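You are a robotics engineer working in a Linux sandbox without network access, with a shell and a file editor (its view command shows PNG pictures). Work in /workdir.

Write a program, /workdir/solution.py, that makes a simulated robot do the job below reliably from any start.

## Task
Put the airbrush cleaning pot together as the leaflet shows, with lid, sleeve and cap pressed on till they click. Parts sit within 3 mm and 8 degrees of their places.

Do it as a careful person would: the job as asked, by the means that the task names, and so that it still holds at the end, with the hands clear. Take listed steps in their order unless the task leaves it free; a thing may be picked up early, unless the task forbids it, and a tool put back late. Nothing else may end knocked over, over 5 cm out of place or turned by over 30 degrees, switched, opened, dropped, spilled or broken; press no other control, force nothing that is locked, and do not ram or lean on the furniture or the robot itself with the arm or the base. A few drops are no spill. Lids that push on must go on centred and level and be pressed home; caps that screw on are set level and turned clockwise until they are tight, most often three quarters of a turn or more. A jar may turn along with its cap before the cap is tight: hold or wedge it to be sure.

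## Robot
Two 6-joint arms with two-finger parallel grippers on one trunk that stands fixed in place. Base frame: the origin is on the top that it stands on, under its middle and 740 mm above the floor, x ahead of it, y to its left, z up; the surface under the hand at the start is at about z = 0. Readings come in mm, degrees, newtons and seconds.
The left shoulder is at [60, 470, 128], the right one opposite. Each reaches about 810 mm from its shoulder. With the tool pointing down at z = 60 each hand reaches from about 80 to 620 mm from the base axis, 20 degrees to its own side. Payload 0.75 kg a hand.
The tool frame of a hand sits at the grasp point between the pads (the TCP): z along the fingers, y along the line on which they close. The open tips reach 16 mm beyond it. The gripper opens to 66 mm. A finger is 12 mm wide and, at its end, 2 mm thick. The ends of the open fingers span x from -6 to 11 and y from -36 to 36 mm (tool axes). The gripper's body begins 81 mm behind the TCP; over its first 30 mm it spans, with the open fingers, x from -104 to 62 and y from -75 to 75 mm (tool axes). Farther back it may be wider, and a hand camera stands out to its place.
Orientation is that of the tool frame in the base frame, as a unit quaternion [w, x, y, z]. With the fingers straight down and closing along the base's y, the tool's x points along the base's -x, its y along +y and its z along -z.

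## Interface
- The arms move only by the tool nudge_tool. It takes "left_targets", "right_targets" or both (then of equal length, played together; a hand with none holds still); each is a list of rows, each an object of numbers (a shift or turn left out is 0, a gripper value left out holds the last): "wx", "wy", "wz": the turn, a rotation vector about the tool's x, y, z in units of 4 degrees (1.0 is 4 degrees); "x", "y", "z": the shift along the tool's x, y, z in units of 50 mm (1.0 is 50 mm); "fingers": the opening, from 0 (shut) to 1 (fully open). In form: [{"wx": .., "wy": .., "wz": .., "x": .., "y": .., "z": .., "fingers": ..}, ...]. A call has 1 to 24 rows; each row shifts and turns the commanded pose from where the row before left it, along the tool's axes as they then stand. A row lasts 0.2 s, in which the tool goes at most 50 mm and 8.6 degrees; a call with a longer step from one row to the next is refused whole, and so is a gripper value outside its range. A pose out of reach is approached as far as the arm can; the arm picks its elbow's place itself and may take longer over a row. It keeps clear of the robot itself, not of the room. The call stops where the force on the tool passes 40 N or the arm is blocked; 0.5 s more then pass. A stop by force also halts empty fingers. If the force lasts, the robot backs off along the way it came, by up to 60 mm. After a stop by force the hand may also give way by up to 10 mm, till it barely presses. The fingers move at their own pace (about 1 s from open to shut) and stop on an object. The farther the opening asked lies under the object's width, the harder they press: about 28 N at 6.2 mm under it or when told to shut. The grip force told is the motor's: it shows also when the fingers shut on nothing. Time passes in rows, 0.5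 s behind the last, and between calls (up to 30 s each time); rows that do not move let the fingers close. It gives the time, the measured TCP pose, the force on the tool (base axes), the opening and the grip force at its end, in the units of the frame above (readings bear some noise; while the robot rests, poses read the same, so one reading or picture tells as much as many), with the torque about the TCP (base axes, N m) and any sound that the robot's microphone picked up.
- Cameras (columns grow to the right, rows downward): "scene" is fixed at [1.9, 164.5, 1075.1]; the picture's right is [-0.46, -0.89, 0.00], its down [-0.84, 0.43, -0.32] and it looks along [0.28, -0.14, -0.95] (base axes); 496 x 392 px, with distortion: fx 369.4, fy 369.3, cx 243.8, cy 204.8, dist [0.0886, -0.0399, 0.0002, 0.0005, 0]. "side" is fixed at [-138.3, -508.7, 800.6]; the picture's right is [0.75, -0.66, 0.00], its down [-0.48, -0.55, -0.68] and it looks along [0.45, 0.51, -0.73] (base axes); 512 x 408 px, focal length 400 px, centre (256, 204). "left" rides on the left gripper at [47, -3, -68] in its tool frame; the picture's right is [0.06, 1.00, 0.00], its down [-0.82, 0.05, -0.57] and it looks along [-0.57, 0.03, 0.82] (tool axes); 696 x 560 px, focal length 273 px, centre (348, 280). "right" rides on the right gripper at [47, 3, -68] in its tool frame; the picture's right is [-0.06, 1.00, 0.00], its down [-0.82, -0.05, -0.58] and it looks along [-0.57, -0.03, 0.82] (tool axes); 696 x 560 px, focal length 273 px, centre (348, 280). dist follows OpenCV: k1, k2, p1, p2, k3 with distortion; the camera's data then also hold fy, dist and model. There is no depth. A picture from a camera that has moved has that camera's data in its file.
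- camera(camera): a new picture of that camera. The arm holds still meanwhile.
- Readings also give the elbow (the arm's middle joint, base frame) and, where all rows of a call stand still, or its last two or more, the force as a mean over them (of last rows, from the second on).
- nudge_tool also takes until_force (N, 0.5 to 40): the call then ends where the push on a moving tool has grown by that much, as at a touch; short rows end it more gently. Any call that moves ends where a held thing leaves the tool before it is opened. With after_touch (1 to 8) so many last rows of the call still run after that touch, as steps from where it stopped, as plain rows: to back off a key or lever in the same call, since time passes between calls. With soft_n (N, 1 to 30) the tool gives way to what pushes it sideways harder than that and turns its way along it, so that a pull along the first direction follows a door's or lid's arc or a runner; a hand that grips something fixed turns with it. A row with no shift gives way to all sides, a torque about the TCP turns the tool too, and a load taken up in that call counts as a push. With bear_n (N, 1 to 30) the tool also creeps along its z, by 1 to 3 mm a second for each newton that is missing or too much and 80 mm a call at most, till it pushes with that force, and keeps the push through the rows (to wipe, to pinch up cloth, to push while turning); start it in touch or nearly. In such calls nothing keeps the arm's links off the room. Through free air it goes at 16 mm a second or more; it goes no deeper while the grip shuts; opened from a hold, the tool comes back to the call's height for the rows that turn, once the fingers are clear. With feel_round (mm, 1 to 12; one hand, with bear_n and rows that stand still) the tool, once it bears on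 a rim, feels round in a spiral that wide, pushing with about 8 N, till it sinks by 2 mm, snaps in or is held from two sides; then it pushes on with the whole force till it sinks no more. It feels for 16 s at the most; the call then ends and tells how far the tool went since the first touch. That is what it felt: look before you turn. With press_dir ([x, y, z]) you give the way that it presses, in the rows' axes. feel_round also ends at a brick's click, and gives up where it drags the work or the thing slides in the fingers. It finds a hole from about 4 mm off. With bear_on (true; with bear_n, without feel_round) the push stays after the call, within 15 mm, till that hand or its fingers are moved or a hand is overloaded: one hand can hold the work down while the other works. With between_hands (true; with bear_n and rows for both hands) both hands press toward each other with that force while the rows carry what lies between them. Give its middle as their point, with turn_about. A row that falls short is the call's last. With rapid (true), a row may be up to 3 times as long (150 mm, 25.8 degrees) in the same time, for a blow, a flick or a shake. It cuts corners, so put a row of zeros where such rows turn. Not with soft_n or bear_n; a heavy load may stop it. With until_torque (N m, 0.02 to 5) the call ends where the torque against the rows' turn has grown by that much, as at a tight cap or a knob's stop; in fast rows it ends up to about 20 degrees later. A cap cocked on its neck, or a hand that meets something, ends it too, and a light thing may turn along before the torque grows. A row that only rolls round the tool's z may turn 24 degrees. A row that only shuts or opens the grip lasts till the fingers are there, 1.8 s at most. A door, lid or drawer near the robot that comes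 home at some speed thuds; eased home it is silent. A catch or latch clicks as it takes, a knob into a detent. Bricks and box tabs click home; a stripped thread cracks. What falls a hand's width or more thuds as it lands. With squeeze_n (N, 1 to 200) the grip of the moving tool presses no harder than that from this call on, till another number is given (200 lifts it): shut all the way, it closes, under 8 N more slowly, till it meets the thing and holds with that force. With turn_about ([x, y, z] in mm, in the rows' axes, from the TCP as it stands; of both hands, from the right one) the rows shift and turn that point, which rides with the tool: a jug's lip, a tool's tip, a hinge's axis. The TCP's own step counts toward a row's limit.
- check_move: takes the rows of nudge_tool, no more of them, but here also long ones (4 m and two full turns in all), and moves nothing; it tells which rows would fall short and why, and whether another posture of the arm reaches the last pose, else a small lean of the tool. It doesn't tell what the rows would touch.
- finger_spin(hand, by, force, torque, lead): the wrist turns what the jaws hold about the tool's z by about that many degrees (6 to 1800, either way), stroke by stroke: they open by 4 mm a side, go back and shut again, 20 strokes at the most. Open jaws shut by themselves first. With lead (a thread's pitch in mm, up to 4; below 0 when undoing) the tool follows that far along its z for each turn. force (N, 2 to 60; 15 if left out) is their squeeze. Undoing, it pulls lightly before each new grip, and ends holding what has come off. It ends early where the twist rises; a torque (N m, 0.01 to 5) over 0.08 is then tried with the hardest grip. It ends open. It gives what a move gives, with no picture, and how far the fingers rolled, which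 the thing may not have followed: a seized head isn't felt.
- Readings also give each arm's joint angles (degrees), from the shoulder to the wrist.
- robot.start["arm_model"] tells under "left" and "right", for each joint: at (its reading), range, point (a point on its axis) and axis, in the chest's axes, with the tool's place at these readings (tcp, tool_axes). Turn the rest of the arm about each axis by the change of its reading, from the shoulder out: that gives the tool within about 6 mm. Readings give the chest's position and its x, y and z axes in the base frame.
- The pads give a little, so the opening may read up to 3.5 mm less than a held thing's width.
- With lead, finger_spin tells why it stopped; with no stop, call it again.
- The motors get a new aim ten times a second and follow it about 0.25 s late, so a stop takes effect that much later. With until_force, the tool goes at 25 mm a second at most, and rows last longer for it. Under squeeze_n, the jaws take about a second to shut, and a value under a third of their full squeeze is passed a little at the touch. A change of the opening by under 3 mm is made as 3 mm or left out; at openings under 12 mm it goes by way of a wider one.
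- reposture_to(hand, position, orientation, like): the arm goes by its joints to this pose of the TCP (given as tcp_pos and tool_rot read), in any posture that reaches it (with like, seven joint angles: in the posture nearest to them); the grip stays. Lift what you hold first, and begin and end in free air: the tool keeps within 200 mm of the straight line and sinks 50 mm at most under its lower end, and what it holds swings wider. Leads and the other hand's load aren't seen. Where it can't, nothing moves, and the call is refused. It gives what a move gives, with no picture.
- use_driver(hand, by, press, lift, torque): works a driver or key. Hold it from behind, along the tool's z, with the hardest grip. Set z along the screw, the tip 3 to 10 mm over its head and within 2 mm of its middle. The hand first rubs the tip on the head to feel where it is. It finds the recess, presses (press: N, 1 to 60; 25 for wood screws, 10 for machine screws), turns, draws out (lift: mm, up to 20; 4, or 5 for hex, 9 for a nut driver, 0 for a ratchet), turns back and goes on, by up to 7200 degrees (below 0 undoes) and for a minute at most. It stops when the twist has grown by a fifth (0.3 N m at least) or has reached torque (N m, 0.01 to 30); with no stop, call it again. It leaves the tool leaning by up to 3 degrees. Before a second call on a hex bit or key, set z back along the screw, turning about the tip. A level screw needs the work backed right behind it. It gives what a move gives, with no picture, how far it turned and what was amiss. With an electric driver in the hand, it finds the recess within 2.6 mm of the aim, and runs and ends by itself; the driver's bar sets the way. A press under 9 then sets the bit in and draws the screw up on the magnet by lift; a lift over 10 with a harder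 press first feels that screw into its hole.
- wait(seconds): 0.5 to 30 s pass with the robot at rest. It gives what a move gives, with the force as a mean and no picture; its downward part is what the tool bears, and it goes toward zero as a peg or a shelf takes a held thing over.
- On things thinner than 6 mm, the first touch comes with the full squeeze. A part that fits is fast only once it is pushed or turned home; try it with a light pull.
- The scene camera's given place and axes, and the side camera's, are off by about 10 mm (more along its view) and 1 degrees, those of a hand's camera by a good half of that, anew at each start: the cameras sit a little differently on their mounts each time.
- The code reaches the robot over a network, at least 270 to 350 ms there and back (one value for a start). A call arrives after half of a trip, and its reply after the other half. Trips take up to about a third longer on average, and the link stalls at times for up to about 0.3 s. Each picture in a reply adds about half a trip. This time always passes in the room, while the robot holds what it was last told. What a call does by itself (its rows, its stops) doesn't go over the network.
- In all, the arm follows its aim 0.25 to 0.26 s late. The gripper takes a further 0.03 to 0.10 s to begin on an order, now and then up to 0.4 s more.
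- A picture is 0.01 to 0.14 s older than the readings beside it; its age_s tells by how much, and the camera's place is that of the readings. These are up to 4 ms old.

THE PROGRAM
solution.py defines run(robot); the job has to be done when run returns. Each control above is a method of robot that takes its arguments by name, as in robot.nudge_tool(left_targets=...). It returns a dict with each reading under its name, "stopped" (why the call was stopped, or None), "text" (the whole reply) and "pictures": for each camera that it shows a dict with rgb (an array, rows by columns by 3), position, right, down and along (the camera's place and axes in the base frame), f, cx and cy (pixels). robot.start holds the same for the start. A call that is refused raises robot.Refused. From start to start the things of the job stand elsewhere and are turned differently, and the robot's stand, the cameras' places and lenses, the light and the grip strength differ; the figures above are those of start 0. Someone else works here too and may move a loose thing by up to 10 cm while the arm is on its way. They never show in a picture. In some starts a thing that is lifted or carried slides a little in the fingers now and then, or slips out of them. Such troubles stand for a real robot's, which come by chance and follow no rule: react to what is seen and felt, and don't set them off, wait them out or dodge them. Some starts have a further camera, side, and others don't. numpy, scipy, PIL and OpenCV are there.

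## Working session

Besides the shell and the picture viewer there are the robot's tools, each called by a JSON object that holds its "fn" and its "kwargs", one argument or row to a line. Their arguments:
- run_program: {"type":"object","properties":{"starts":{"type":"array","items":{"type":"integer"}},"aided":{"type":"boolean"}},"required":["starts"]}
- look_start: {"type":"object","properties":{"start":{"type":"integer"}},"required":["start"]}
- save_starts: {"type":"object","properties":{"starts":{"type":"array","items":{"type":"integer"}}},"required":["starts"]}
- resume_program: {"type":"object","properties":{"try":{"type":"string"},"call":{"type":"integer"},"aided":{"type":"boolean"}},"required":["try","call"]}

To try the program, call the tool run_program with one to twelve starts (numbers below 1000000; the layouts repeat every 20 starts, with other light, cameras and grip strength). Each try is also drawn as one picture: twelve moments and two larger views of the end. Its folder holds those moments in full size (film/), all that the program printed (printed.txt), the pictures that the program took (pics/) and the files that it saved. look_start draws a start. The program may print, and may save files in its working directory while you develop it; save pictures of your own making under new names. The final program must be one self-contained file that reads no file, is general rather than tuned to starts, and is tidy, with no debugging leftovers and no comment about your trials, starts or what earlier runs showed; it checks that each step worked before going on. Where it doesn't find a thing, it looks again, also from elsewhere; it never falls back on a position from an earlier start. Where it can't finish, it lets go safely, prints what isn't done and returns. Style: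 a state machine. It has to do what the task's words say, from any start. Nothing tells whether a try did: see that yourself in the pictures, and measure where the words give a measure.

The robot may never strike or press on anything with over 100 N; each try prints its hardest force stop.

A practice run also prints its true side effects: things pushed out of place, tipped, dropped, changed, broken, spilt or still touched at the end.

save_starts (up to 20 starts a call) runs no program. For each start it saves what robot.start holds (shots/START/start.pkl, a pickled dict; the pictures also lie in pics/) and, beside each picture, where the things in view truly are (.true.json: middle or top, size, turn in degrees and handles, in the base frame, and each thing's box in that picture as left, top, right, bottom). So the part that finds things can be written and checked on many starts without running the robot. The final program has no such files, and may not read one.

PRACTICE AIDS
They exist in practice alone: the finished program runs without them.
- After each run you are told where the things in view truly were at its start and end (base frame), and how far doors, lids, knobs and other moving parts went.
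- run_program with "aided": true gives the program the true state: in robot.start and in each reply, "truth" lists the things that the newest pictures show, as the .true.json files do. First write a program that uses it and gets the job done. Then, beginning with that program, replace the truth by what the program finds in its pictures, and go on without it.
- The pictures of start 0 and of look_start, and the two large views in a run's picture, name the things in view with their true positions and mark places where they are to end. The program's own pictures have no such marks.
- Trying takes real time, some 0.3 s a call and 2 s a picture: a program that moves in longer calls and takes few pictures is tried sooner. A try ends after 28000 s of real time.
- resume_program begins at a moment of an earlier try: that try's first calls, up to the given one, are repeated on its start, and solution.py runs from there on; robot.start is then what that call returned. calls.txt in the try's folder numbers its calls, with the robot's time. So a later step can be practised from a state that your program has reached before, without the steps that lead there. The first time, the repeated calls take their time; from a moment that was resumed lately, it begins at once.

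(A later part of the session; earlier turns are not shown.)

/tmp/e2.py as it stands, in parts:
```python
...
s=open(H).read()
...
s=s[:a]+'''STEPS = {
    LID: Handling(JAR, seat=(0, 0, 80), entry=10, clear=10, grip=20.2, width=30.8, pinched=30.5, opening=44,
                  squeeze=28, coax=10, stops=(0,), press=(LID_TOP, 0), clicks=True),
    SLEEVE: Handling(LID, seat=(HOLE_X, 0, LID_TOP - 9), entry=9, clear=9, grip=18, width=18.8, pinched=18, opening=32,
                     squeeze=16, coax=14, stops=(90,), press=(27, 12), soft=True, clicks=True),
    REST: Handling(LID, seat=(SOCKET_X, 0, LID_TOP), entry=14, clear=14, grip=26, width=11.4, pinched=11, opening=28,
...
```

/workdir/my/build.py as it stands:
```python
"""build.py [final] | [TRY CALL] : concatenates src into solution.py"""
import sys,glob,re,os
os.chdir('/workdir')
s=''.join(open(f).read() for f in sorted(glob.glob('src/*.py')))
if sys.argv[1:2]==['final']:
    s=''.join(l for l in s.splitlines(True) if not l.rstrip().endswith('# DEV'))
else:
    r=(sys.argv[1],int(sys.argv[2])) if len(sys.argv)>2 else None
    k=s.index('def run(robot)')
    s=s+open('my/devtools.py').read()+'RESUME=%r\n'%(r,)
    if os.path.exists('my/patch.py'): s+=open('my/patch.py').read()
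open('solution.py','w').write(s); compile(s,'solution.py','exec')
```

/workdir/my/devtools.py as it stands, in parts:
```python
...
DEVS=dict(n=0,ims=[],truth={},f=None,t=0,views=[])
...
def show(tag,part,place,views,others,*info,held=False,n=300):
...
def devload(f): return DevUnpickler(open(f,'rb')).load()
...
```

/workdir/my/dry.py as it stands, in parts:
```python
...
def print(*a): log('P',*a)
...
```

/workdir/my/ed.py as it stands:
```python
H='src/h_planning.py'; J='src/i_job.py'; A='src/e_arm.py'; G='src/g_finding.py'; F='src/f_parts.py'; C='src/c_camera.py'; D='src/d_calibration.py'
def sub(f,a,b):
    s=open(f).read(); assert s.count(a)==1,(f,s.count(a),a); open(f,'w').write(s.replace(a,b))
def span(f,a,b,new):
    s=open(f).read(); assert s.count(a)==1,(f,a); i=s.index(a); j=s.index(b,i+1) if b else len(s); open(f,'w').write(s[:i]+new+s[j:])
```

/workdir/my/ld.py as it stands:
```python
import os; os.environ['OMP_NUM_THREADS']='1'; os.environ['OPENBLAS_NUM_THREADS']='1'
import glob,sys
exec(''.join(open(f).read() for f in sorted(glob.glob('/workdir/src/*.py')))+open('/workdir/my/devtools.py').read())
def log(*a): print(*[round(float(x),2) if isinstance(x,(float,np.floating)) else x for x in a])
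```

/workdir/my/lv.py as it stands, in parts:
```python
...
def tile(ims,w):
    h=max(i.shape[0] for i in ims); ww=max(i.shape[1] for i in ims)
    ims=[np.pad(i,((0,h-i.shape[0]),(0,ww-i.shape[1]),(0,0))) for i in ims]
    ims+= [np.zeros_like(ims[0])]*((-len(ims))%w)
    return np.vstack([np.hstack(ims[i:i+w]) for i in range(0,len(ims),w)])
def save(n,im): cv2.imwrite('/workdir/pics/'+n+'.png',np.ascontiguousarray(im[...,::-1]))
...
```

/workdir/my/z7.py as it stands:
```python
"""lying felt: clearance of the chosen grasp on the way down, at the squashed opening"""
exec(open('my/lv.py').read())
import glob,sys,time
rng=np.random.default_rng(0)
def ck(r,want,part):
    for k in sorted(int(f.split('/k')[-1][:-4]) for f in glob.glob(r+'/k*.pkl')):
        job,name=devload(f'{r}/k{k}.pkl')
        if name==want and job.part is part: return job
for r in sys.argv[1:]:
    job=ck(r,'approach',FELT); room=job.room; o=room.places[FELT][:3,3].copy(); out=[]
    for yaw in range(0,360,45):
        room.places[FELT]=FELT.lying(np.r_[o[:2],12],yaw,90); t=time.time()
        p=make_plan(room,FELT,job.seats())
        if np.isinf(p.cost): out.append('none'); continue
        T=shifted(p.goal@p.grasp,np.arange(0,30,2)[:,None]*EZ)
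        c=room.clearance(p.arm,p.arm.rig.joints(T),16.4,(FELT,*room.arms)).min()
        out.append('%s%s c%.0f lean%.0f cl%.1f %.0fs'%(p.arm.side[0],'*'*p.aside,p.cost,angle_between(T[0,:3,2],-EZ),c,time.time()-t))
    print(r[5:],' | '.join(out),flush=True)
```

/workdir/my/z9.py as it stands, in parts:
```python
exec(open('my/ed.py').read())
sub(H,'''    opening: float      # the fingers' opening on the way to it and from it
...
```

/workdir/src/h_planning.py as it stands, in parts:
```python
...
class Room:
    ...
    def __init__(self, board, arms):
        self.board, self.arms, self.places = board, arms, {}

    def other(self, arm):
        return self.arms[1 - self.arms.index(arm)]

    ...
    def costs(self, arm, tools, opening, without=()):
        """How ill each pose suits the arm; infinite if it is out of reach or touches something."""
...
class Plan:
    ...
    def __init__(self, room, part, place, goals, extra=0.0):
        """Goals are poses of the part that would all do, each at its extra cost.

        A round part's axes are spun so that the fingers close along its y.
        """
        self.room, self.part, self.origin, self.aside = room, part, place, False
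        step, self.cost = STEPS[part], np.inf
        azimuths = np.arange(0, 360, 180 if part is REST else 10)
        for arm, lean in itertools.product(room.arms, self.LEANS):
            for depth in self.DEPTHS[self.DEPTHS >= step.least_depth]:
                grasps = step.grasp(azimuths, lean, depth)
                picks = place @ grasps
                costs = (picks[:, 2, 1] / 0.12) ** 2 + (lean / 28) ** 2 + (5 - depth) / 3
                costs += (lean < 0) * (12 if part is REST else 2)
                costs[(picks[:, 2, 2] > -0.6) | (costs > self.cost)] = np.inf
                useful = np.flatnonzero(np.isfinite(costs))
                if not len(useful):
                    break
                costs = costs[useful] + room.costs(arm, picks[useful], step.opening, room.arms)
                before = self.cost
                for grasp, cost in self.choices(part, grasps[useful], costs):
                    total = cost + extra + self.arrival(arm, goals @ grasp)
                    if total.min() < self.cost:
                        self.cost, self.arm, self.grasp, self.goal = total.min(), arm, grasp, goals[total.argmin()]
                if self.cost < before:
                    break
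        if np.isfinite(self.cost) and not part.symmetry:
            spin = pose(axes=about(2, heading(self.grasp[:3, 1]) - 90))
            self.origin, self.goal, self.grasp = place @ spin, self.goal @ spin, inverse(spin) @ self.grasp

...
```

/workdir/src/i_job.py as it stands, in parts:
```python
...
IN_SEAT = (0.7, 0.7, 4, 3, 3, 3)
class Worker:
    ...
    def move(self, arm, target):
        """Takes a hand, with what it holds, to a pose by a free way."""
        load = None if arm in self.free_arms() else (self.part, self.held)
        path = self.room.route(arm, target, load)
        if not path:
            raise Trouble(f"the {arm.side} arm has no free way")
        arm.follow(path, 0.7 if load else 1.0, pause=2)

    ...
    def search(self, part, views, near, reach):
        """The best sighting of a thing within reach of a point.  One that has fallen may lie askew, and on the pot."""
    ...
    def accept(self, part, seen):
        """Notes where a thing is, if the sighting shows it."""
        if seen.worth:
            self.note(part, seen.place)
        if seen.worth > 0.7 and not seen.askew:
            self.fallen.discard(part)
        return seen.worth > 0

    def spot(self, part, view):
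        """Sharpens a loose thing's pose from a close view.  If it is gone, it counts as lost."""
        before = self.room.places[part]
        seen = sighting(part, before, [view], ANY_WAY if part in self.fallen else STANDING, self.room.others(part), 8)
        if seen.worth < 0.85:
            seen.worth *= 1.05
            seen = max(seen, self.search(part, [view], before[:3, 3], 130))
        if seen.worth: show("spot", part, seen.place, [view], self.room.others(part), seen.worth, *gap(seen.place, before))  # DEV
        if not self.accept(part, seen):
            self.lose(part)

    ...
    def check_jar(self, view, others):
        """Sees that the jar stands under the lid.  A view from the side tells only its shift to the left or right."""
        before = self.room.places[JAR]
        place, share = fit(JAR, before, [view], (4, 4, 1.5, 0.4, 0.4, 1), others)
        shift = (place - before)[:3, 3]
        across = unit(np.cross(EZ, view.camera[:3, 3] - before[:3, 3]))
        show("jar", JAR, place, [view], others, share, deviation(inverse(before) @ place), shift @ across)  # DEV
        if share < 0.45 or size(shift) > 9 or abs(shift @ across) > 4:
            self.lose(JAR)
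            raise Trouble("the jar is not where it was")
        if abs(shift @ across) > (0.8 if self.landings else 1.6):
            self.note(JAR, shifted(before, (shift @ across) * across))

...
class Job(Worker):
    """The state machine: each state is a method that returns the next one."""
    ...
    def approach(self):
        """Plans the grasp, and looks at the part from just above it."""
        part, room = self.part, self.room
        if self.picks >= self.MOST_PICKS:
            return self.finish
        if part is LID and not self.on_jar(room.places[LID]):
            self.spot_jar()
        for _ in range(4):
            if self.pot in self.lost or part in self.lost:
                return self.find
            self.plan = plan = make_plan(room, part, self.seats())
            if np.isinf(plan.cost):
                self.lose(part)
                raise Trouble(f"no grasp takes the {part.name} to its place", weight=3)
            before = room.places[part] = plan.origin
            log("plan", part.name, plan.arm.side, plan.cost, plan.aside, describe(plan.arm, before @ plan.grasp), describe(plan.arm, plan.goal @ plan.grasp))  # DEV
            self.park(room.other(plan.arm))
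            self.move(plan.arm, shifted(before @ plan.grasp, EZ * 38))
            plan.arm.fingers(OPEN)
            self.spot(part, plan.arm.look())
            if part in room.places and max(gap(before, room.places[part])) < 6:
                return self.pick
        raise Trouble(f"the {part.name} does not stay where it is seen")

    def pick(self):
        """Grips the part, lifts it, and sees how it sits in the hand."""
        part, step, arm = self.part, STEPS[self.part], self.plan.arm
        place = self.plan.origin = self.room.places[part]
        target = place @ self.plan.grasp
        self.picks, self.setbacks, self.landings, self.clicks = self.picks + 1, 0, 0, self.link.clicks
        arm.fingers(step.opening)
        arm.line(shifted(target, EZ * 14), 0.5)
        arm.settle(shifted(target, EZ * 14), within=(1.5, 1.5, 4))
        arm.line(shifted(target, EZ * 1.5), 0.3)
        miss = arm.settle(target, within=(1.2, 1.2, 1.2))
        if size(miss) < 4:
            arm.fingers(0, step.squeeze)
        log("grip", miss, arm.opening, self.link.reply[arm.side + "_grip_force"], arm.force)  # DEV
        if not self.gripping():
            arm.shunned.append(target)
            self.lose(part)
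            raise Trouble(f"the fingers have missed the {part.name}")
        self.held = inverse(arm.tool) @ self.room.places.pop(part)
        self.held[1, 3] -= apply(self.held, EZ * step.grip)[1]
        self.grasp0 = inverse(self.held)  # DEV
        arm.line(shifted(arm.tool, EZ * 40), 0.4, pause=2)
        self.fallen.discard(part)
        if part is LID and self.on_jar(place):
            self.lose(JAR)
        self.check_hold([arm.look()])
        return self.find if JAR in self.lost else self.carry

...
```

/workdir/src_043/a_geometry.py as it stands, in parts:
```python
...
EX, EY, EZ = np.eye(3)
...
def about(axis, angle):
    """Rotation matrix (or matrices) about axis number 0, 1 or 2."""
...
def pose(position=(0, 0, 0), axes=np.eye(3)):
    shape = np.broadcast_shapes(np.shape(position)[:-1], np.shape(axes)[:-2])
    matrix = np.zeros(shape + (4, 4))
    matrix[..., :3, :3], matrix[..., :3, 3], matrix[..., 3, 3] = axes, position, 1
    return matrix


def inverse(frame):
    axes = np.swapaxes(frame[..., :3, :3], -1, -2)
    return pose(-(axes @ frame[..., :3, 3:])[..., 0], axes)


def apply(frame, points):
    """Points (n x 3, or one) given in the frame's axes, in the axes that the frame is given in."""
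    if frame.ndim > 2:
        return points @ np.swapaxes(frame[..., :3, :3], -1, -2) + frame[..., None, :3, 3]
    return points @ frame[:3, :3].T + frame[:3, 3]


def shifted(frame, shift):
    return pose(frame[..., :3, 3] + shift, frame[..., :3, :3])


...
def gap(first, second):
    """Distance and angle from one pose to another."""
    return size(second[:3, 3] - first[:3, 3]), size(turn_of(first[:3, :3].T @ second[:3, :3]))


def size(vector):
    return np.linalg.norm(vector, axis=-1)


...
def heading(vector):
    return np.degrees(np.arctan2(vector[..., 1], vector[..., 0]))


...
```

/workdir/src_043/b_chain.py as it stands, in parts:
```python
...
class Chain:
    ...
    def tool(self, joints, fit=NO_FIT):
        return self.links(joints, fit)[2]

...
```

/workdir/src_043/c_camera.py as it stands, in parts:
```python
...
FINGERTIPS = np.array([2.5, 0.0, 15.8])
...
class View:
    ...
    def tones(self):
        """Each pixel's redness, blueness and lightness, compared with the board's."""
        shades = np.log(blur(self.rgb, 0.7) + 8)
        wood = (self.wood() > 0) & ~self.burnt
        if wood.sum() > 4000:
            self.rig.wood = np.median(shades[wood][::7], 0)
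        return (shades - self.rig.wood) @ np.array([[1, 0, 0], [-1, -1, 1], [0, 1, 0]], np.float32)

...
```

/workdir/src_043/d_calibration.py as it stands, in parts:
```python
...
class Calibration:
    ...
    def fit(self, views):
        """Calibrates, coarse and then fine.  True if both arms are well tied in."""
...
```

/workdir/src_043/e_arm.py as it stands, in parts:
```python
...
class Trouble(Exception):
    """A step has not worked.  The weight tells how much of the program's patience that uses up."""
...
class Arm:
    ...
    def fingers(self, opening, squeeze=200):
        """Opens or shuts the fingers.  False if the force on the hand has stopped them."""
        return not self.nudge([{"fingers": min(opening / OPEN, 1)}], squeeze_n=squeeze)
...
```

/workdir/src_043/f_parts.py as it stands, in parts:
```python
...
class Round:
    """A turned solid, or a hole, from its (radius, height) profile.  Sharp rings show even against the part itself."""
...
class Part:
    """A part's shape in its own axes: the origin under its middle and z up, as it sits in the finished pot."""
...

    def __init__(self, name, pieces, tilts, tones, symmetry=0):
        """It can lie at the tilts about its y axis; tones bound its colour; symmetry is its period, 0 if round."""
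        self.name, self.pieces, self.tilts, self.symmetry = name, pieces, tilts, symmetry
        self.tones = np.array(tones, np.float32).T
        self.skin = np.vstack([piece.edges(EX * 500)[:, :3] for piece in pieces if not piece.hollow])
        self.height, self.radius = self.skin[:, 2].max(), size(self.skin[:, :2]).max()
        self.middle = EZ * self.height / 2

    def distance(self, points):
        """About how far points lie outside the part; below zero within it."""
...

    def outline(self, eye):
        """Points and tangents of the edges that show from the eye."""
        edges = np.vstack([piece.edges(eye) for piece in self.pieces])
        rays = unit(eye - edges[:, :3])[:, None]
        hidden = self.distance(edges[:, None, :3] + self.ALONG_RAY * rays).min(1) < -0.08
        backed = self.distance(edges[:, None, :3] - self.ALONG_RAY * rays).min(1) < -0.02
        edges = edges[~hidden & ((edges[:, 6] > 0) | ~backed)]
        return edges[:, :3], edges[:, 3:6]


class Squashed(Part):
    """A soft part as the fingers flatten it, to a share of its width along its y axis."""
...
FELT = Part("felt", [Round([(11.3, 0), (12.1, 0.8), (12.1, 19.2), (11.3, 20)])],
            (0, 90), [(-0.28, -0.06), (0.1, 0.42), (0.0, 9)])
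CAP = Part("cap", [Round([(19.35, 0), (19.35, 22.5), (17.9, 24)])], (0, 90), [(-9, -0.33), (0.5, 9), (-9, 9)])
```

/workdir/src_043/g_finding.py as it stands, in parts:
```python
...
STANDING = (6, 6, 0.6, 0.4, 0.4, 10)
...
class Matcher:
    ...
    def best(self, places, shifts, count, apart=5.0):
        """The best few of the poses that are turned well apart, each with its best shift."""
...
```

```bash
cd /workdir; cat src/g_finding.py; ls runs/048_start66/pics | tail -70 | tr '\n' ' '
```

```text
# ---------------------------------------------------------------------------- finding the parts

STANDING = (6, 6, 0.6, 0.4, 0.4, 10)
ANY_WAY = (4, 4, 4, 8, 8, 8)


def overhead(views, images, places):
    """Mean of the views' images at places in the room, and the weight of the views that show each place."""
    total, weights = 0, 1e-6
    for view, image in zip(views, images):
        local = apply(inverse(view.camera), places)
        weight = sample(view.clear(), view.lens.pixels(local)) * (local[..., 2] > 30) / (1 + (size(local) / 300) ** 4)
        total, weights = total + weight * sample(image, view.lens.pixels(local)), weights + weight
    return (total / weights).astype(np.float32), weights


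def level_grid(middle, reach, step, height):
    xs, ys = (np.arange(-half, half + 0.01, step) + at for at, half in zip(middle, np.broadcast_to(reach, 2)))
    return np.stack(np.broadcast_arrays(xs[:, None], ys, height), -1)


BENCH = level_grid((340, 0), (300, 480), 3, BOARD_Z)


def balance(views):
    """Scales one camera's colours so that the board, the warmest large thing on the bench, comes out as WOOD."""
    images = [np.dstack([view.rgb, view.burnt]) for view in views]
    channels = [overhead(views, [image[..., index] for image in images], BENCH) for index in range(4)]
    colours = np.dstack([channel for channel, _ in channels])[channels[0][1] > 1e-4]
    if len(colours) < 7000:
        raise Trouble("the bench is not in view")
    warmth = (colours[:, 0] + colours[:, 1] + 40) / (colours[:, 2] + 20)
    warm = colours[warmth > np.quantile(warmth, 0.75)]
    gains = WOOD / np.median(warm[warm[:, 3] <= np.quantile(warm[:, 3], 0.05), :3], 0)
    for view in views:
        view.rgb *= gains
    return gains


class Board:
    """The work board, found as the largest patch of wood in front of the robot."""

    HALF = np.array([145, 340])

    def __init__(self, views):
        wood = overhead(views, [view.wood() for view in views], BENCH)[0] > 0.25
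        wood = cv2.morphologyEx(wood.astype(np.uint8), cv2.MORPH_OPEN, np.ones((5, 5), np.uint8))
        count, labels, stats, _ = cv2.connectedComponentsWithStats(wood)
        if count < 2 or stats[1:, cv2.CC_STAT_AREA].max() < 7000:
            raise Trouble("the work board was not found")
        patch = BENCH[labels == 1 + stats[1:, cv2.CC_STAT_AREA].argmax()]
        middle, _, angle = cv2.minAreaRect(patch[:, :2].astype(np.float32))
        self.middle = np.r_[middle, BOARD_Z]
        self.frame = pose(self.middle, about(2, (angle + 45) % 90 - 45))

    def beyond(self, points):
        """How far points lie beyond the board's edge, seen from above."""
        return (np.abs(apply(inverse(self.frame), points)[..., :2]) - self.HALF).max(-1)

    def before_leaflet(self, points):
        """About how far points lie in front of the leaflet, which leans back behind the board."""
        return 166 + 0.2 * points[..., 2] - (points - self.middle) @ self.frame[:3, 0]

    def under(self, point):
        """The point of the board or the table that lies under this one."""
        return np.r_[point[:2], BOARD_Z * (self.beyond(point) < 0)]


def edge_image(part, view):
    """The channels in which the part's edges show: glass only takes the warmth out of what lies behind it."""
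    image = blur(view.rgb, 0.6)
    return np.dstack([2.5 * (image[..., 0] - image[..., 2]), image[..., 0]]) if part is JAR else image


def seen_outline(part, place, view, others):
    points, tangents = part.outline(apply(inverse(place), view.camera[:3, 3]))
    shown = view.shows(apply(place, points), others)
    return points[shown], tangents[shown]


def nudged(place, change, pivot):
    """The pose shifted, and turned about a point that is given in its own axes."""
    centre = apply(place, pivot)
    return pose(centre + change[..., :3], turn(change[..., 3:])) @ pose(-centre) @ place


def fit(part, place, views, spread, others=(), base=np.eye(4), reach=8):
    """Lays the part's outline on the edges in the views.  Returns its pose and the share of the outline found.

    The pose, and the spread that it may be off by, are given in the axes of base.
    """
    images = [edge_image(part, view) for view in views]
    change, found = np.zeros(6), np.zeros(0)
    for span in (reach, reach, reach * 0.6, 3, 2, 2):
        tries = nudged(place, change + np.vstack([np.zeros(6), np.eye(6) * 0.01]), part.middle)
        slopes, misses, weights = [], [], []
        for view, image in zip(views, images):
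            points, tangents = seen_outline(part, base @ tries[0], view, others)
            frames = inverse(view.camera) @ base @ tries
            pixels, normals = outline_pixels(view.lens, frames[0], points, tangents)
            steps = np.arange(-span - 0.75, span + 0.8, 0.25)
            profile = sample(image, pixels[:, None] + steps[:, None] * normals[:, None])
            contrast = size(profile[:, 6:] - profile[:, :-6]) / (size(profile.mean(1, keepdims=True)) + 30)
            scores = np.minimum(contrast, 0.1 + contrast / 2) / (1 + (steps[3:-3] / span) ** 2 / 2)
            offsets, strength = peak(scores, steps[3:-3])
            slopes.append(np.sum((view.lens.pixels(apply(frames[1:], points)) - pixels) * normals, 2).T / 0.01)
            misses.append(offsets)
            weights.append(np.clip(strength / 0.06 - 0.35, 0, 1))
        misses, weights = np.concatenate(misses), np.concatenate(weights)
        change += robust_step(np.vstack(slopes), misses, weights, span / 5, 1.5 / np.array(spread), -change)
        found = (np.abs(misses) < 1.0) * weights
    return nudged(place, change, part.middle), found.sum() / max(len(found), 24)


class Matcher:
    """Scores many poses of a part at once, by the edges of its colour that its outline would lie on."""

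    def __init__(self, part, views, others=()):
        self.part, self.views, self.others, self.tensors = part, views, others, []
        for view in views:
            image = blur(np.dstack([view.tones * np.float32((2, 2, 0.6)), part.likeness(view)]), 1.0)
            dx, dy = (cv2.Sobel(image, -1, *order) / 8 for order in ((1, 0), (0, 1)))
            self.tensors.append(blur(np.dstack([(dx * dx).sum(2), 2 * (dx * dy).sum(2), (dy * dy).sum(2)]), 1.0))

    def scores(self, place, shifts):
        """The score of the pose at each of these shifts."""
        total, count = np.zeros(len(shifts)), 0
        for view, tensor in zip(self.views, self.tensors):
            points, tangents = seen_outline(self.part, place, view, self.others)
            points, tangents = (values[::1 + len(points) // 110] for values in (points, tangents))
            x, y = outline_pixels(view.lens, inverse(view.camera) @ place, points, tangents)[1].T
            entries = sample(tensor, view.pixels(apply(place, points) + shifts[:, None]))
            across = np.sum(entries * np.c_[x * x, x * y, y * y], 2)
            strength = np.sqrt(np.maximum(1.5 * across - 0.5 * (entries[..., 0] + entries[..., 2]), 0))
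            total, count = total + (strength / (strength + 0.05)).sum(1), count + len(points)
        return total / max(count, 30)

    def best(self, places, shifts, count, apart=5.0):
        """The best few of the poses that are turned well apart, each with its best shift."""
        scores, chosen = np.array([self.scores(place, shifts) for place in places]), []
        for index in np.argsort(-scores.max(1)):
            if len(chosen) < count and all(gap(places[index], other)[1] > apart for other in chosen):
                chosen.append(shifted(places[index], shifts[scores[index].argmax()]))
        return chosen


def colour_match(part, place, views, others=()):
    """How well the colour suits the part where it would be seen."""
    inner = apply(place, part.skin + (part.middle - part.skin) * 0.25)
    inner = inner[part.distance(apply(inverse(place), inner)) < 0]
    values = np.concatenate([sample(part.likeness(view), view.pixels(inner[view.shows(inner, others)]))
                             for view in views])
    return values.sum() / max(len(values), 10)


@dataclass
class Sighting:
    """A pose of a part, and how well the pictures bear it out: about 1 at best, 0 if they do not show the part."""

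    place: np.ndarray = None
    worth: float = 0.0
    askew: bool = False

    def __lt__(self, other):
        return self.worth < other.worth


def sighting(part, place, views, spread, others=(), reach=5):
    """Fits a pose and judges it.  Glass takes its colour from what lies behind it, so its outline may do."""
    place, share = fit(part, place, views, spread, others, reach=reach)
    colour = colour_match(part, place, views, others)
    if share > 0.5: log("     sight",part.name,place[:3,3],round(heading(place[:3,2] if abs(place[2,2])<.5 else place[:3,0])),round(angle_between(place[:3,2],EZ)),round(share,2),round(colour,2))  # DEV
    if spread is ANY_WAY:
        return Sighting(place, (0.75 * share + 0.18 * colour) * (share > 0.7 and colour > 0.3), True)
    shown = (share > 0.55 and colour > 0.3) or (part is JAR and share > 0.7)
    return Sighting(place, (0.8 * share + 0.2 * colour) * shown)


def sighting_askew(matcher, place):
    """The best sighting of a part that lies on something else, near a level pose."""
    part, shifts = matcher.part, np.array(list(itertools.product(np.arange(-6, 7, 2), repeat=3)))
    place = matcher.best([place], shifts * (1.5, 1.5, 2) + EZ * 8, 1)[0]
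    for _ in range(2):
        place = fit(part, place, matcher.views, ANY_WAY, matcher.others, reach=12)[0]
        place = matcher.best(place @ pose(axes=about(2, np.arange(0, part.symmetry + 1, 8))), shifts / 3, 1)[0]
    return sighting(part, place, matcher.views, ANY_WAY, matcher.others)


def suspects(part, views, board, near, reach, rise):
    """The places within reach of a point where the views show most of the part's colour."""
    width = min(part.radius, part.height / 2 + 20) if part is not REST else 14
    places = level_grid(near, reach, 2.5, 0.0)
    places[..., 2] = BOARD_Z + rise + min(width, part.height) * 0.6
    likeness, weights = overhead(views, [part.likeness(view) for view in views], places)
    likeness *= np.minimum(weights / 0.2, 1)
    score = (blur(likeness, width / 4.5) - blur(likeness, width / 1.5)) * np.where(board.beyond(places) < -8, 1, 0.4)
    score *= board.before_leaflet(places) > 0
    tops = (score == cv2.dilate(score, np.ones((11, 11), np.uint8))) & (score > 0.04)
    return [board.under(place) + EZ * rise for place in places[tops][np.argsort(-score[tops])[:3]]]


def best_views(views, point, count):
    """The views that show a point from nearest by."""
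    around = point + np.vstack([np.eye(3), -np.eye(3)]) * 14
    worth = [view.shows(around).mean() ** 2 / size(view.camera[:3, 3] - point) for view in views]
    return [views[index] for index in np.argsort(worth)[::-1][:count] if worth[index] > 0]


def search(part, views, board, near, reach, others=(), rise=0.0, askew=False):
    """The best sighting of a part within reach of a point, so high over the board: level, or perhaps askew."""
    best = Sighting()
    for spot in suspects(part, views, board, near, reach, rise):
        close = best_views(views, spot + EZ * part.height / 3, 3)
        if not close:
            continue
        matcher = Matcher(part, close, others)
        places = [part.lying(spot, yaw, tilt) for tilt in ({0, *part.tilts} if rise else part.tilts)
                  for yaw in (range(0, 360, 10) if tilt == 90 or part.symmetry else [0])]
        shifts = level_grid((0, 0), 8 + part.radius / 3, 1.5 + part.radius / 60, 0.0).reshape(-1, 3)
        places = matcher.best(places, shifts, 4, 15)
        best = max(best, *(sighting(part, place, close, STANDING, others) for place in places))
        if askew and best.worth < 0.85:
            best = max(best, *(sighting_askew(matcher, place) for place in places[:2]))
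        if best.worth > 0.7:
            break
    return best


419_right.json 419_right.png 422_right.json 422_right.png 430_right.json 430_right.png 434_right.json 434_right.png 450_right.json 450_right.png 454_right.json 454_right.png 457_right.json 457_right.png 459_right.json 459_right.png 463_right.json 463_right.png 473_right.json 473_right.png 477_right.json 477_right.png 487_right.json 487_right.png 491_right.json 491_right.png 495_right.json 495_right.png 500_right.json 500_right.png 516_right.json 516_right.png 520_right.json 520_right.png 537_right.json 537_right.png 541_right.json 541_right.png 545_right.json 545_right.png 555_right.json 555_right.png 560_right.json 560_right.png 564_right.json 564_right.png 565_left.json 565_left.png 602_right.json 602_right.png 605_right.json 605_right.png 611_right.json 611_right.png 613_right.json 613_right.png 619_right.json 619_right.png 620_left.json 620_left.png 651_right.json 651_right.png 654_right.json 654_right.png 677_right.json 677_right.png 679_right.json 679_right.png 681_right.json 681_right.png 
```

```bash
cd /workdir; python - <<'E'
exec(open('my/lv.py').read())
ims=[cv2.imread('runs/048_start66/o%03d.jpg'%i)[...,::-1] for i in (37,40,41,42,45,46,49,50,51,52,55,56,57)]
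save('g1',tile(ims,5))
E
awk '/^== approach felt call 366/{f=1} /^== pick/{f=0} f' runs/048_start66/log.txt | cut -c1-190
```

```text
== approach felt call 366 t 646.1
plan felt right 7.28 False lean 42 bend 88 q4   60 q5  45 q6   82 | lean 48 bend 96 q4   61 q5  39 q6  -82 |
     sight felt [ 431.27 -110.36   12.01] 0 0 0.64 0.81
     sight felt [ 440.73 -109.87   24.1 ] 175 90 0.69 0.93
   40 spot felt 0.74 12.34 94.56
plan felt right 11.3 False lean 32 bend 90 q4  -33 q5  36 q6  -91 | lean 60 bend103 q4   89 q5  41 q6 -110 |
     sight felt [ 439.71 -107.98   24.15] 179 90 0.5 0.99
     sight felt [431.07 -99.78  23.91] -90 90 0.85 1.0
     sight felt [ 431.03 -119.78   23.89] 90 90 0.85 1.0
     sight felt [ 430.18 -108.47   11.98] 0 0 0.62 1.0
     sight felt [ 440.5  -108.31   24.18] -171 90 0.55 0.96
   41 spot felt 0.88 13.87 86.04
plan felt right 21.18 True lean 12 bend 42 q4   -4 q5  88 q6  -38 | lean 12 bend 69 q4   14 q5  60 q6  127 |
     sight felt [ 430.85 -120.07   23.9 ] 90 90 0.91 0.75
   42 spot felt 0.88 0.34 0.3
```

View /workdir/pics/g1.png

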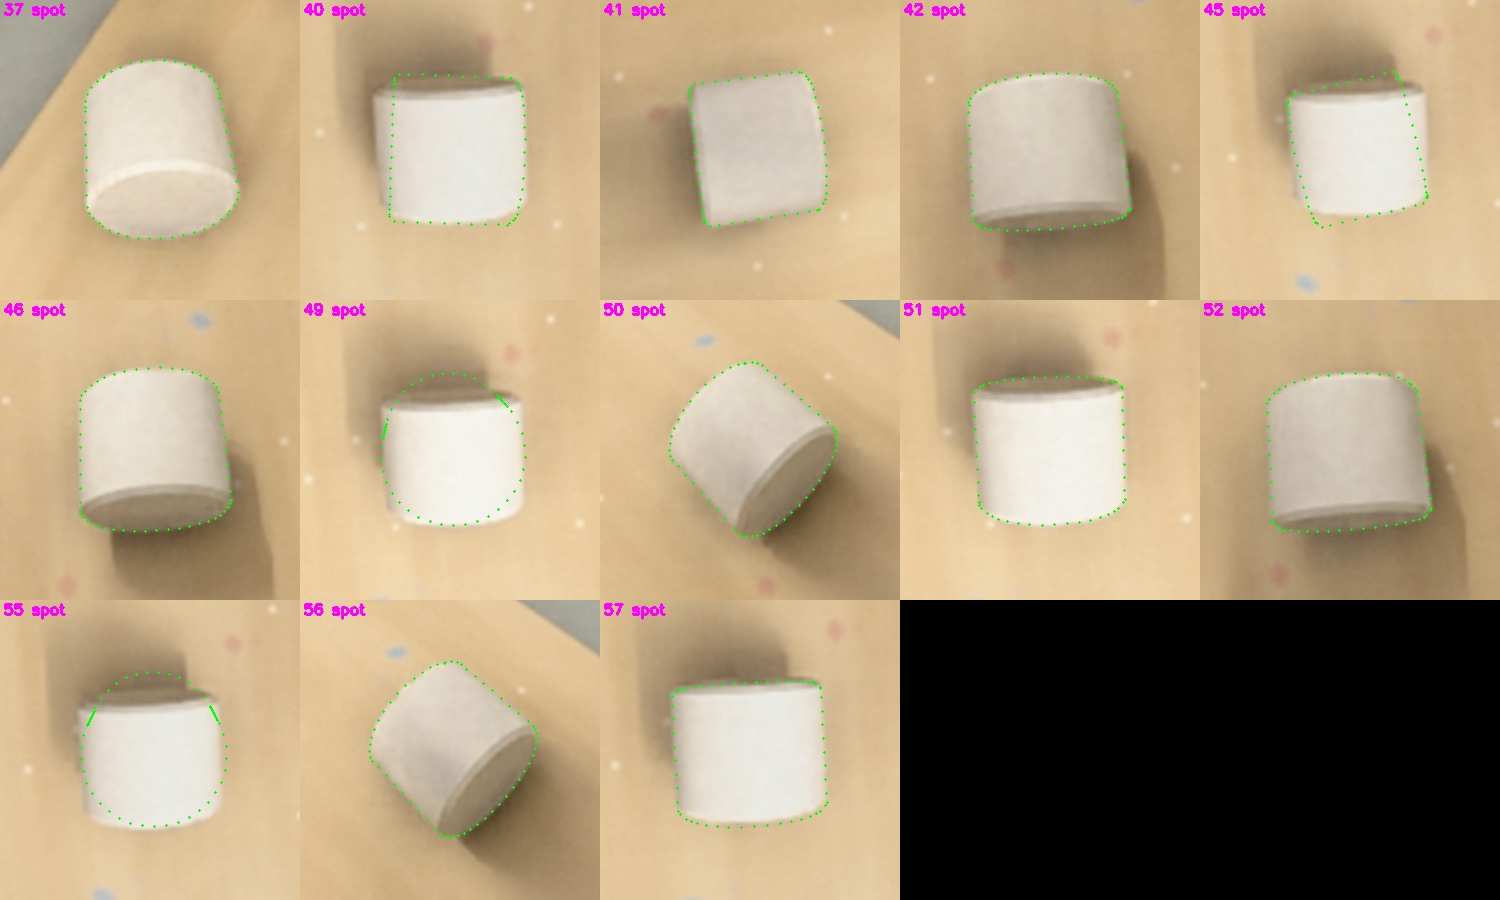

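```bash
cd /workdir; cat > my/z13.py <<'E'
"""felt with sharp end rings against the present one, on saved views"""
exec(open('my/lv.py').read())
import glob,sys,re,collections
log=lambda *a:None
prof=[(11.3, 0), (12.1, 0.8), (12.1, 19.2), (11.3, 20)]
def mk(sh): 
    p=Part('felt',[Round(prof,sharp=sh)],(0,90),FELT.tones.T); return p
V={'plain':FELT,'s03':mk([0,3]),'s12':mk([1,2])}
res=collections.defaultdict(list)
for r in sorted(glob.glob('runs/04[2378]_*')):
    for m in re.finditer(r'^ +(\d+) (spot|held|sits) felt',open(r+'/log.txt').read(),re.M):
        d=devload('%s/v%03d.pkl'%(r,int(m[1]))); P=d['place']; kind=m[2]+('L' if abs(P[2,2])<.5 and m[2]=='spot' else '')
        row=[]
        for n,p in V.items():
            if m[2]=='held':
                t=d['views'][0].tool; q,s=fit(Squashed(p,d['part'].scale[1]),inverse(t)@P,d['views'],(1.5,.3,1.5,1,4,3),d['others'],t,5); q=t@q
            else: q,s=fit(p,P,d['views'],STANDING if m[2]=='spot' else IN_SEAT,d['others'],reach=6)
            row+=[s,size(apply(q,p.middle)-apply(P,p.middle))]
        res[kind].append(row)
        if kind=='spotL': print(r[5:],m[1],np.round(row,2))
for k,v in res.items(): v=np.array(v); print(k,len(v),'mean',v.mean(0).round(2),'p5',np.quantile(v,.05,0).round(2)[::2],'maxshift',v.max(0).round(2)[1::2])
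E
python my/z13.py
```

```text
048_start44 44 [0.98 0.16 0.98 0.18 0.86 0.11]
048_start44 47 [0.93 0.21 0.95 0.16 0.96 0.2 ]
048_start66 37 [1.   0.11 0.93 0.07 0.92 0.11]
048_start66 40 [0.7  0.01 0.58 0.46 0.52 0.11]
048_start66 41 [0.87 0.18 0.88 0.16 0.79 0.09]
048_start66 42 [0.93 0.04 0.91 0.13 0.9  0.08]
048_start66 45 [0.58 0.09 0.58 0.09 0.52 0.08]
048_start66 46 [0.98 0.07 0.92 0.05 0.97 0.08]
048_start66 50 [0.88 0.11 0.89 0.24 0.93 0.12]
048_start66 51 [0.85 0.04 0.87 0.06 0.83 0.08]
048_start66 52 [0.95 0.12 0.92 0.09 0.93 0.13]
048_start66 56 [0.88 0.18 0.84 0.18 0.91 0.21]
048_start66 57 [0.64 0.21 0.87 0.27 0.85 0.57]
048_start72 37 [0.96 0.04 0.92 0.13 0.96 0.07]
048_start72 40 [0.78 0.13 0.85 0.34 0.85 0.06]
spot 63 mean [0.87 0.05 0.8  0.15 0.89 0.15] p5 [0.78 0.66 0.82] maxshift [0.19 0.93 0.39]
held 227 mean [0.91 0.2  0.89 0.45 0.89 0.33] p5 [0.75 0.77 0.78] maxshift [1.07 2.31 1.92]
sits 53 mean [0.96 0.12 0.81 0.57 0.95 0.22] p5 [0.86 0.64 0.61] maxshift [0.41 1.5  0.67]
spotL 15 mean [0.86 0.11 0.86 0.17 0.85 0.14] p5 [0.62 0.58 0.52] maxshift [0.21 0.46 0.57]
```

```bash
cd /workdir; python - <<'E'
import glob,re
for r in sorted(glob.glob('runs/04[0-378]_*')):
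    L=open(r+'/log.txt').read().splitlines(); out=[]
    for l in L:
        if l.startswith('== pick lid'): out.append('P')
        m=re.search(r' jar jar ([\d.]+) \[([^\]]*)\] (-?[\d.]+)',l)
        if m: out.append('%s(%s)'%(m[3],m[1]))
    if len(out)>2 or abs(float(out[-1].split('(')[0].replace('P','0')))>1.0: print(r[5:],*out)
E
grep -n "^3[01][0-9]" runs/048_start66/calls.txt | cut -c1-100 | head -20; ls runs/048_start66/pics | grep png | tr '\n' ' '
```

```text
040_start47 P -1.44(0.77)
040_start53 P 0.22(0.9) -0.18(0.9) -0.32(0.91) P 0.4(0.94)
040_start58 P -0.1(0.85) -0.1(0.83)
040_start59 P P 0.12(0.84)
041_start64 P 0.02(0.78) 0.15(0.75)
041_start71 P P -0.31(0.9)
042_start75 P P 0.63(0.77)
042_start76 P -0.43(0.83) -0.35(0.86)
042_start77 P -0.37(0.83) -0.57(0.82)
042_start82 P -0.58(0.88) -0.78(0.86)
043_start5308 P -0.06(0.91) -0.04(0.92)
043_start5510 P -0.75(0.79) -0.54(0.84)
043_start6015 P 1.21(0.68)
048_start5207 P -0.4(0.9) 0.33(0.87) 0.33(0.92) P -1.91(0.79) 0.26(0.8) 0.62(0.72) P -0.72(0.9)
048_start79 P 0.4(0.92) 0.6(0.88)
300:300 502.6 s wait
301:301 503.9 s nudge_tool
302:302 505.7 s nudge_tool
303:303 510.0 s nudge_tool
304:304 511.4 s nudge_tool
305:305 514.8 s nudge_tool
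306:306 515.1 s camera
307:307 519.1 s nudge_tool
308:308 519.5 s camera
309:309 525.6 s nudge_tool
310:310 526.6 s nudge_tool
311:311 527.0 s camera
312:312 532.2 s nudge_tool
313:313 535.7 s nudge_tool
314:314 536.0 s camera
315:315 540.7 s nudge_tool
316:316 541.1 s camera
317:317 544.6 s nudge_tool
318:318 545.6 s nudge_tool
319:319 546.0 s camera
000_left.png 000_right.png 000_scene.png 000_side.png 006_scene.png 008_left.png 011_left.png 013_left.png 016_left.png 018_left.png 021_left.png 023_left.png 029_right.png 031_right.png 034_right.png 036_right.png 039_right.png 042_right.png 044_right.png 050_right.png 055_left.png 070_left.png 074_left.png 079_left.png 080_right.png 105_left.png 114_left.png 119_right.png 149_right.png 153_right.png 161_right.png 165_right.png 169_right.png 171_left.png 207_left.png 211_right.png 247_right.png 252_left.png 261_left.png 264_left.png 269_left.png 270_right.png 323_left.png 328_right.png 336_right.png 346_right.png 348_right.png 351_right.png 355_right.png 357_right.png 360_right.png 363_right.png 365_right.png 369_right.png 372_right.png 374_right.png 377_right.png 381_right.png 383_right.png 386_right.png 401_right.png 403_right.png 413_right.png 419_right.png 422_right.png 430_right.png 434_right.png 450_right.png 454_right.png 457_right.png 459_right.png 463_right.png 473_right.png 477_right.png 487_right.png 491_right.png 495_right.png 500_right.png 516_right.png 520_right.png 537_right.png 541_right.png 545_right.png 555_right.png 560_right.png 564_right.png 565_left.png 602_right.png 605_right.png 611_right.png 613_right.png 619_right.png 620_left.png 651_right.png 654_right.png 677_right.png 679_right.png 681_right.png 
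```

```bash
cd /workdir; cp -r src src_048; cat > /tmp/e3.py <<'E'
exec(open('my/ed.py').read())
sub(F,'''    def __init__(self, name, pieces, tilts, tones, symmetry=0):
        """It can lie at the tilts about its y axis; tones bound its colour; symmetry is its period, 0 if round."""
''','''    def __init__(self, name, pieces, tilts, tones, symmetry=0, reversible=False):
        """It can lie at the tilts about its y axis; tones bound its colour; symmetry is its period, 0 if round.

        A reversible part is the same with either end up.
        """
''')
sub(F,'''        self.middle = EZ * self.height / 2
''','''        self.middle = EZ * self.height / 2
        self.ends = [np.eye(4)] + reversible * [pose(EZ * self.height, about(0, 180))]
''')
sub(F,'''    def outline(self, eye):
        """Points and tangents of the edges''','''    def turned_like(self, place, other):
        """Of the poses that look like this one, the one that is turned most nearly like the other."""
        place = max((place @ end for end in self.ends), key=lambda frame: frame[:3, 2] @ other[:3, 2])
        spin = heading((inverse(place) @ other)[:3, 0])
        return place @ pose(axes=about(2, self.symmetry * np.round(spin / self.symmetry) if self.symmetry else spin))

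    def outline(self, eye):
        """Points and tangents of the edges''')
sub(F,"(0, 90), [(-0.28, -0.06), (0.1, 0.42), (0.0, 9)])","(0, 90), [(-0.28, -0.06), (0.1, 0.42), (0.0, 9)], reversible=True)")
sub(H,"for arm, lean in itertools.product(room.arms, self.LEANS):","for arm, lean, origin in itertools.product(room.arms, self.LEANS, place @ part.ends):")
sub(H,"picks = place @ grasps","picks = origin @ grasps")
sub(H,"""                        self.cost, self.arm, self.grasp, self.goal = total.min(), arm, grasp, goals[total.argmin()]
""","""                        self.cost, self.arm, self.grasp = total.min(), arm, grasp
                        self.origin, self.goal = origin, goals[total.argmin()]
""")
sub(H,"self.origin, self.goal, self.grasp = place @ spin,","self.origin, self.goal, self.grasp = self.origin @ spin,")
sub(J,'''        if seen.worth: show("spot"''','''        if seen.worth:
            seen.place = part.turned_like(seen.place, before)
        if seen.worth: show("spot"''')
sub(J,"        if abs(shift @ across) > (0.8 if self.landings else 1.6):","        if self.landings and abs(shift @ across) > 0.8:")
sub(J,'''        for _ in range(4):
            if self.pot in self.lost or part in self.lost:
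                return self.find
            self.plan''','''        if self.pot in self.lost:
            raise Trouble("the jar is not where it was")
        for replanned in range(4):
            self.plan''')
sub(J,'''            if part in room.places and max(gap(before, room.places[part])) < 6:
                return self.pick
        raise Trouble(f"the {part.name} does not stay where it is seen")
''','''            if part not in self.lost and max(gap(before, room.places[part])) < 6:
                return self.pick
            if replanned or part in self.lost:
                plan.arm.shunned.append(before @ plan.grasp)
            if part in self.lost:
                break
        raise Trouble(f"the {part.name} is not where it was seen")
''')
sub(J,'''self.link.clicks
                return self.check
        return self.finish
''','''self.link.clicks
                raise Trouble(f"the {part.name} has come out of its place")
        return self.finish
''')
E
python /tmp/e3.py; python my/build.py; awk 'length>120 && !/# DEV/' src/*.py; diff -ru src_048 src | grep -v '^ ' | head -90
(python my/z7.py runs/047_start5510 runs/047_start63 runs/047_start79 > /tmp/a.txt &  python my/z7.py runs/047_start8209 runs/047_start44 runs/047_start5207 > /tmp/b.txt; wait); cat /tmp/a.txt /tmp/b.txt
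```

```text
diff -ru src_048/f_parts.py src/f_parts.py
--- src_048/f_parts.py	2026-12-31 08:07:02.701999441 +0000
+++ src/f_parts.py	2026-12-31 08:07:02.721557615 +0000
@@ -56,13 +56,17 @@
-    def __init__(self, name, pieces, tilts, tones, symmetry=0):
-        """It can lie at the tilts about its y axis; tones bound its colour; symmetry is its period, 0 if round."""
+    def __init__(self, name, pieces, tilts, tones, symmetry=0, reversible=False):
+        """It can lie at the tilts about its y axis; tones bound its colour; symmetry is its period, 0 if round.
+
+        A reversible part is the same with either end up.
+        """
+        self.ends = [np.eye(4)] + reversible * [pose(EZ * self.height, about(0, 180))]
@@ -84,6 +88,12 @@
+    def turned_like(self, place, other):
+        """Of the poses that look like this one, the one that is turned most nearly like the other."""
+        place = max((place @ end for end in self.ends), key=lambda frame: frame[:3, 2] @ other[:3, 2])
+        spin = heading((inverse(place) @ other)[:3, 0])
+        return place @ pose(axes=about(2, self.symmetry * np.round(spin / self.symmetry) if self.symmetry else spin))
+
@@ -157,7 +167,7 @@
-            (0, 90), [(-0.28, -0.06), (0.1, 0.42), (0.0, 9)])
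+            (0, 90), [(-0.28, -0.06), (0.1, 0.42), (0.0, 9)], reversible=True)
diff -ru src_048/h_planning.py src/h_planning.py
--- src_048/h_planning.py	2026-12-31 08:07:02.702236231 +0000
+++ src/h_planning.py	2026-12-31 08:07:02.722157356 +0000
@@ -257,10 +257,10 @@
-        for arm, lean in itertools.product(room.arms, self.LEANS):
+        for arm, lean, origin in itertools.product(room.arms, self.LEANS, place @ part.ends):
-                picks = place @ grasps
+                picks = origin @ grasps
@@ -272,12 +272,13 @@
-                        self.cost, self.arm, self.grasp, self.goal = total.min(), arm, grasp, goals[total.argmin()]
+                        self.cost, self.arm, self.grasp = total.min(), arm, grasp
+                        self.origin, self.goal = origin, goals[total.argmin()]
-            self.origin, self.goal, self.grasp = place @ spin, self.goal @ spin, inverse(spin) @ self.grasp
+            self.origin, self.goal, self.grasp = self.origin @ spin, self.goal @ spin, inverse(spin) @ self.grasp
diff -ru src_048/i_job.py src/i_job.py
--- src_048/i_job.py	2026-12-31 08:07:02.702408351 +0000
+++ src/i_job.py	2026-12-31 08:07:02.722708806 +0000
@@ -127,6 +127,8 @@
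+        if seen.worth:
+            seen.place = part.turned_like(seen.place, before)
@@ -237,7 +239,7 @@
-        if abs(shift @ across) > (0.8 if self.landings else 1.6):
+        if self.landings and abs(shift @ across) > 0.8:
@@ -381,9 +383,9 @@
-        for _ in range(4):
-            if self.pot in self.lost or part in self.lost:
-                return self.find
+        if self.pot in self.lost:
+            raise Trouble("the jar is not where it was")
+        for replanned in range(4):
@@ -394,9 +396,13 @@
-            if part in room.places and max(gap(before, room.places[part])) < 6:
+            if part not in self.lost and max(gap(before, room.places[part])) < 6:
-        raise Trouble(f"the {part.name} does not stay where it is seen")
+            if replanned or part in self.lost:
+                plan.arm.shunned.append(before @ plan.grasp)
+            if part in self.lost:
+                break
+        raise Trouble(f"the {part.name} is not where it was seen")
@@ -580,7 +586,7 @@
-                return self.check
+                raise Trouble(f"the {part.name} has come out of its place")
047_start5510 l* c24 lean0 cl5.8 20s | l* c16 lean50 cl1.2 20s | l c9 lean66 cl0.6 0s | l c12 lean66 cl0.6 0s | l* c24 lean0 cl5.8 20s | l* c16 lean50 cl1.2 23s | l c9 lean66 cl0.6 0s | l c12 lean66 cl0.6 0s
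047_start63 l c9 lean66 cl0.6 1s | r c6 lean48 cl0.7 1s | r c7 lean48 cl0.7 1s | l c11 lean66 cl0.6 0s | l c9 lean66 cl0.6 1s | r c6 lean48 cl0.7 1s | r c7 lean48 cl0.7 1s | l c11 lean66 cl0.6 0s
047_start79 r c6 lean48 cl0.7 1s | r c9 lean54 cl0.6 1s | l* c12 lean48 cl10.0 21s | r c11 lean54 cl0.6 1s | r c6 lean48 cl0.7 0s | r c9 lean54 cl0.6 1s | l* c12 lean48 cl10.0 23s | r c11 lean54 cl0.6 1s
047_start8209 l* c17 lean66 cl7.5 33s | r c7 lean48 cl0.7 1s | l* c13 lean48 cl10.0 30s | r c13 lean66 cl0.6 1s | l* c17 lean66 cl7.5 34s | r c7 lean48 cl0.7 1s | l* c13 lean48 cl10.0 31s | r c13 lean66 cl0.6 1s
047_start44 r c6 lean48 cl0.7 0s | r c11 lean48 cl0.7 1s | r c6 lean42 cl0.9 0s | r c11 lean50 cl0.1 1s | r c6 lean48 cl0.7 0s | r c11 lean48 cl0.7 0s | r c6 lean42 cl0.9 0s | r c11 lean50 cl0.1 1s
047_start5207 r* c21 lean0 cl5.8 22s | r* c20 lean12 cl5.0 21s | r c6 lean48 cl0.7 1s | r c14 lean66 cl0.6 0s | r* c21 lean0 cl5.8 19s | r* c20 lean12 cl5.0 23s | r c6 lean48 cl0.7 1s | r c14 lean66 cl0.6 1s
```

```bash
cd /workdir; cat > my/patch.py <<'E'

# practice only: lets the felt go once, tilted and low over the board, to exercise the way back from a slip
_carry=Job.carry
def carry(self):
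    start=int(os.getcwd().split('start')[-1])
    if self.part is FELT and not DEVS.get('dropped'):
        DEVS['dropped']=True; arm=self.plan.arm; best=None
        for axis,way in itertools.product((0,1),(1,-1)):
            T=shifted(arm.tool@pose(FINGERTIPS,about(axis,way*62))@pose(-FINGERTIPS),EZ*(25+10*(start%3)))
            c=self.room.costs(arm,T[None],40)[0]+axis*6
            if best is None or c<best[0]: best=c,T
        log('DROP',best[0])
        if np.isfinite(best[0]): self.move(arm,best[1])
        arm.fingers(40)
        raise Trouble('test drop')
    return _carry(self)
Job.carry=carry
E
python my/build.py
```

```text
(no output)
```

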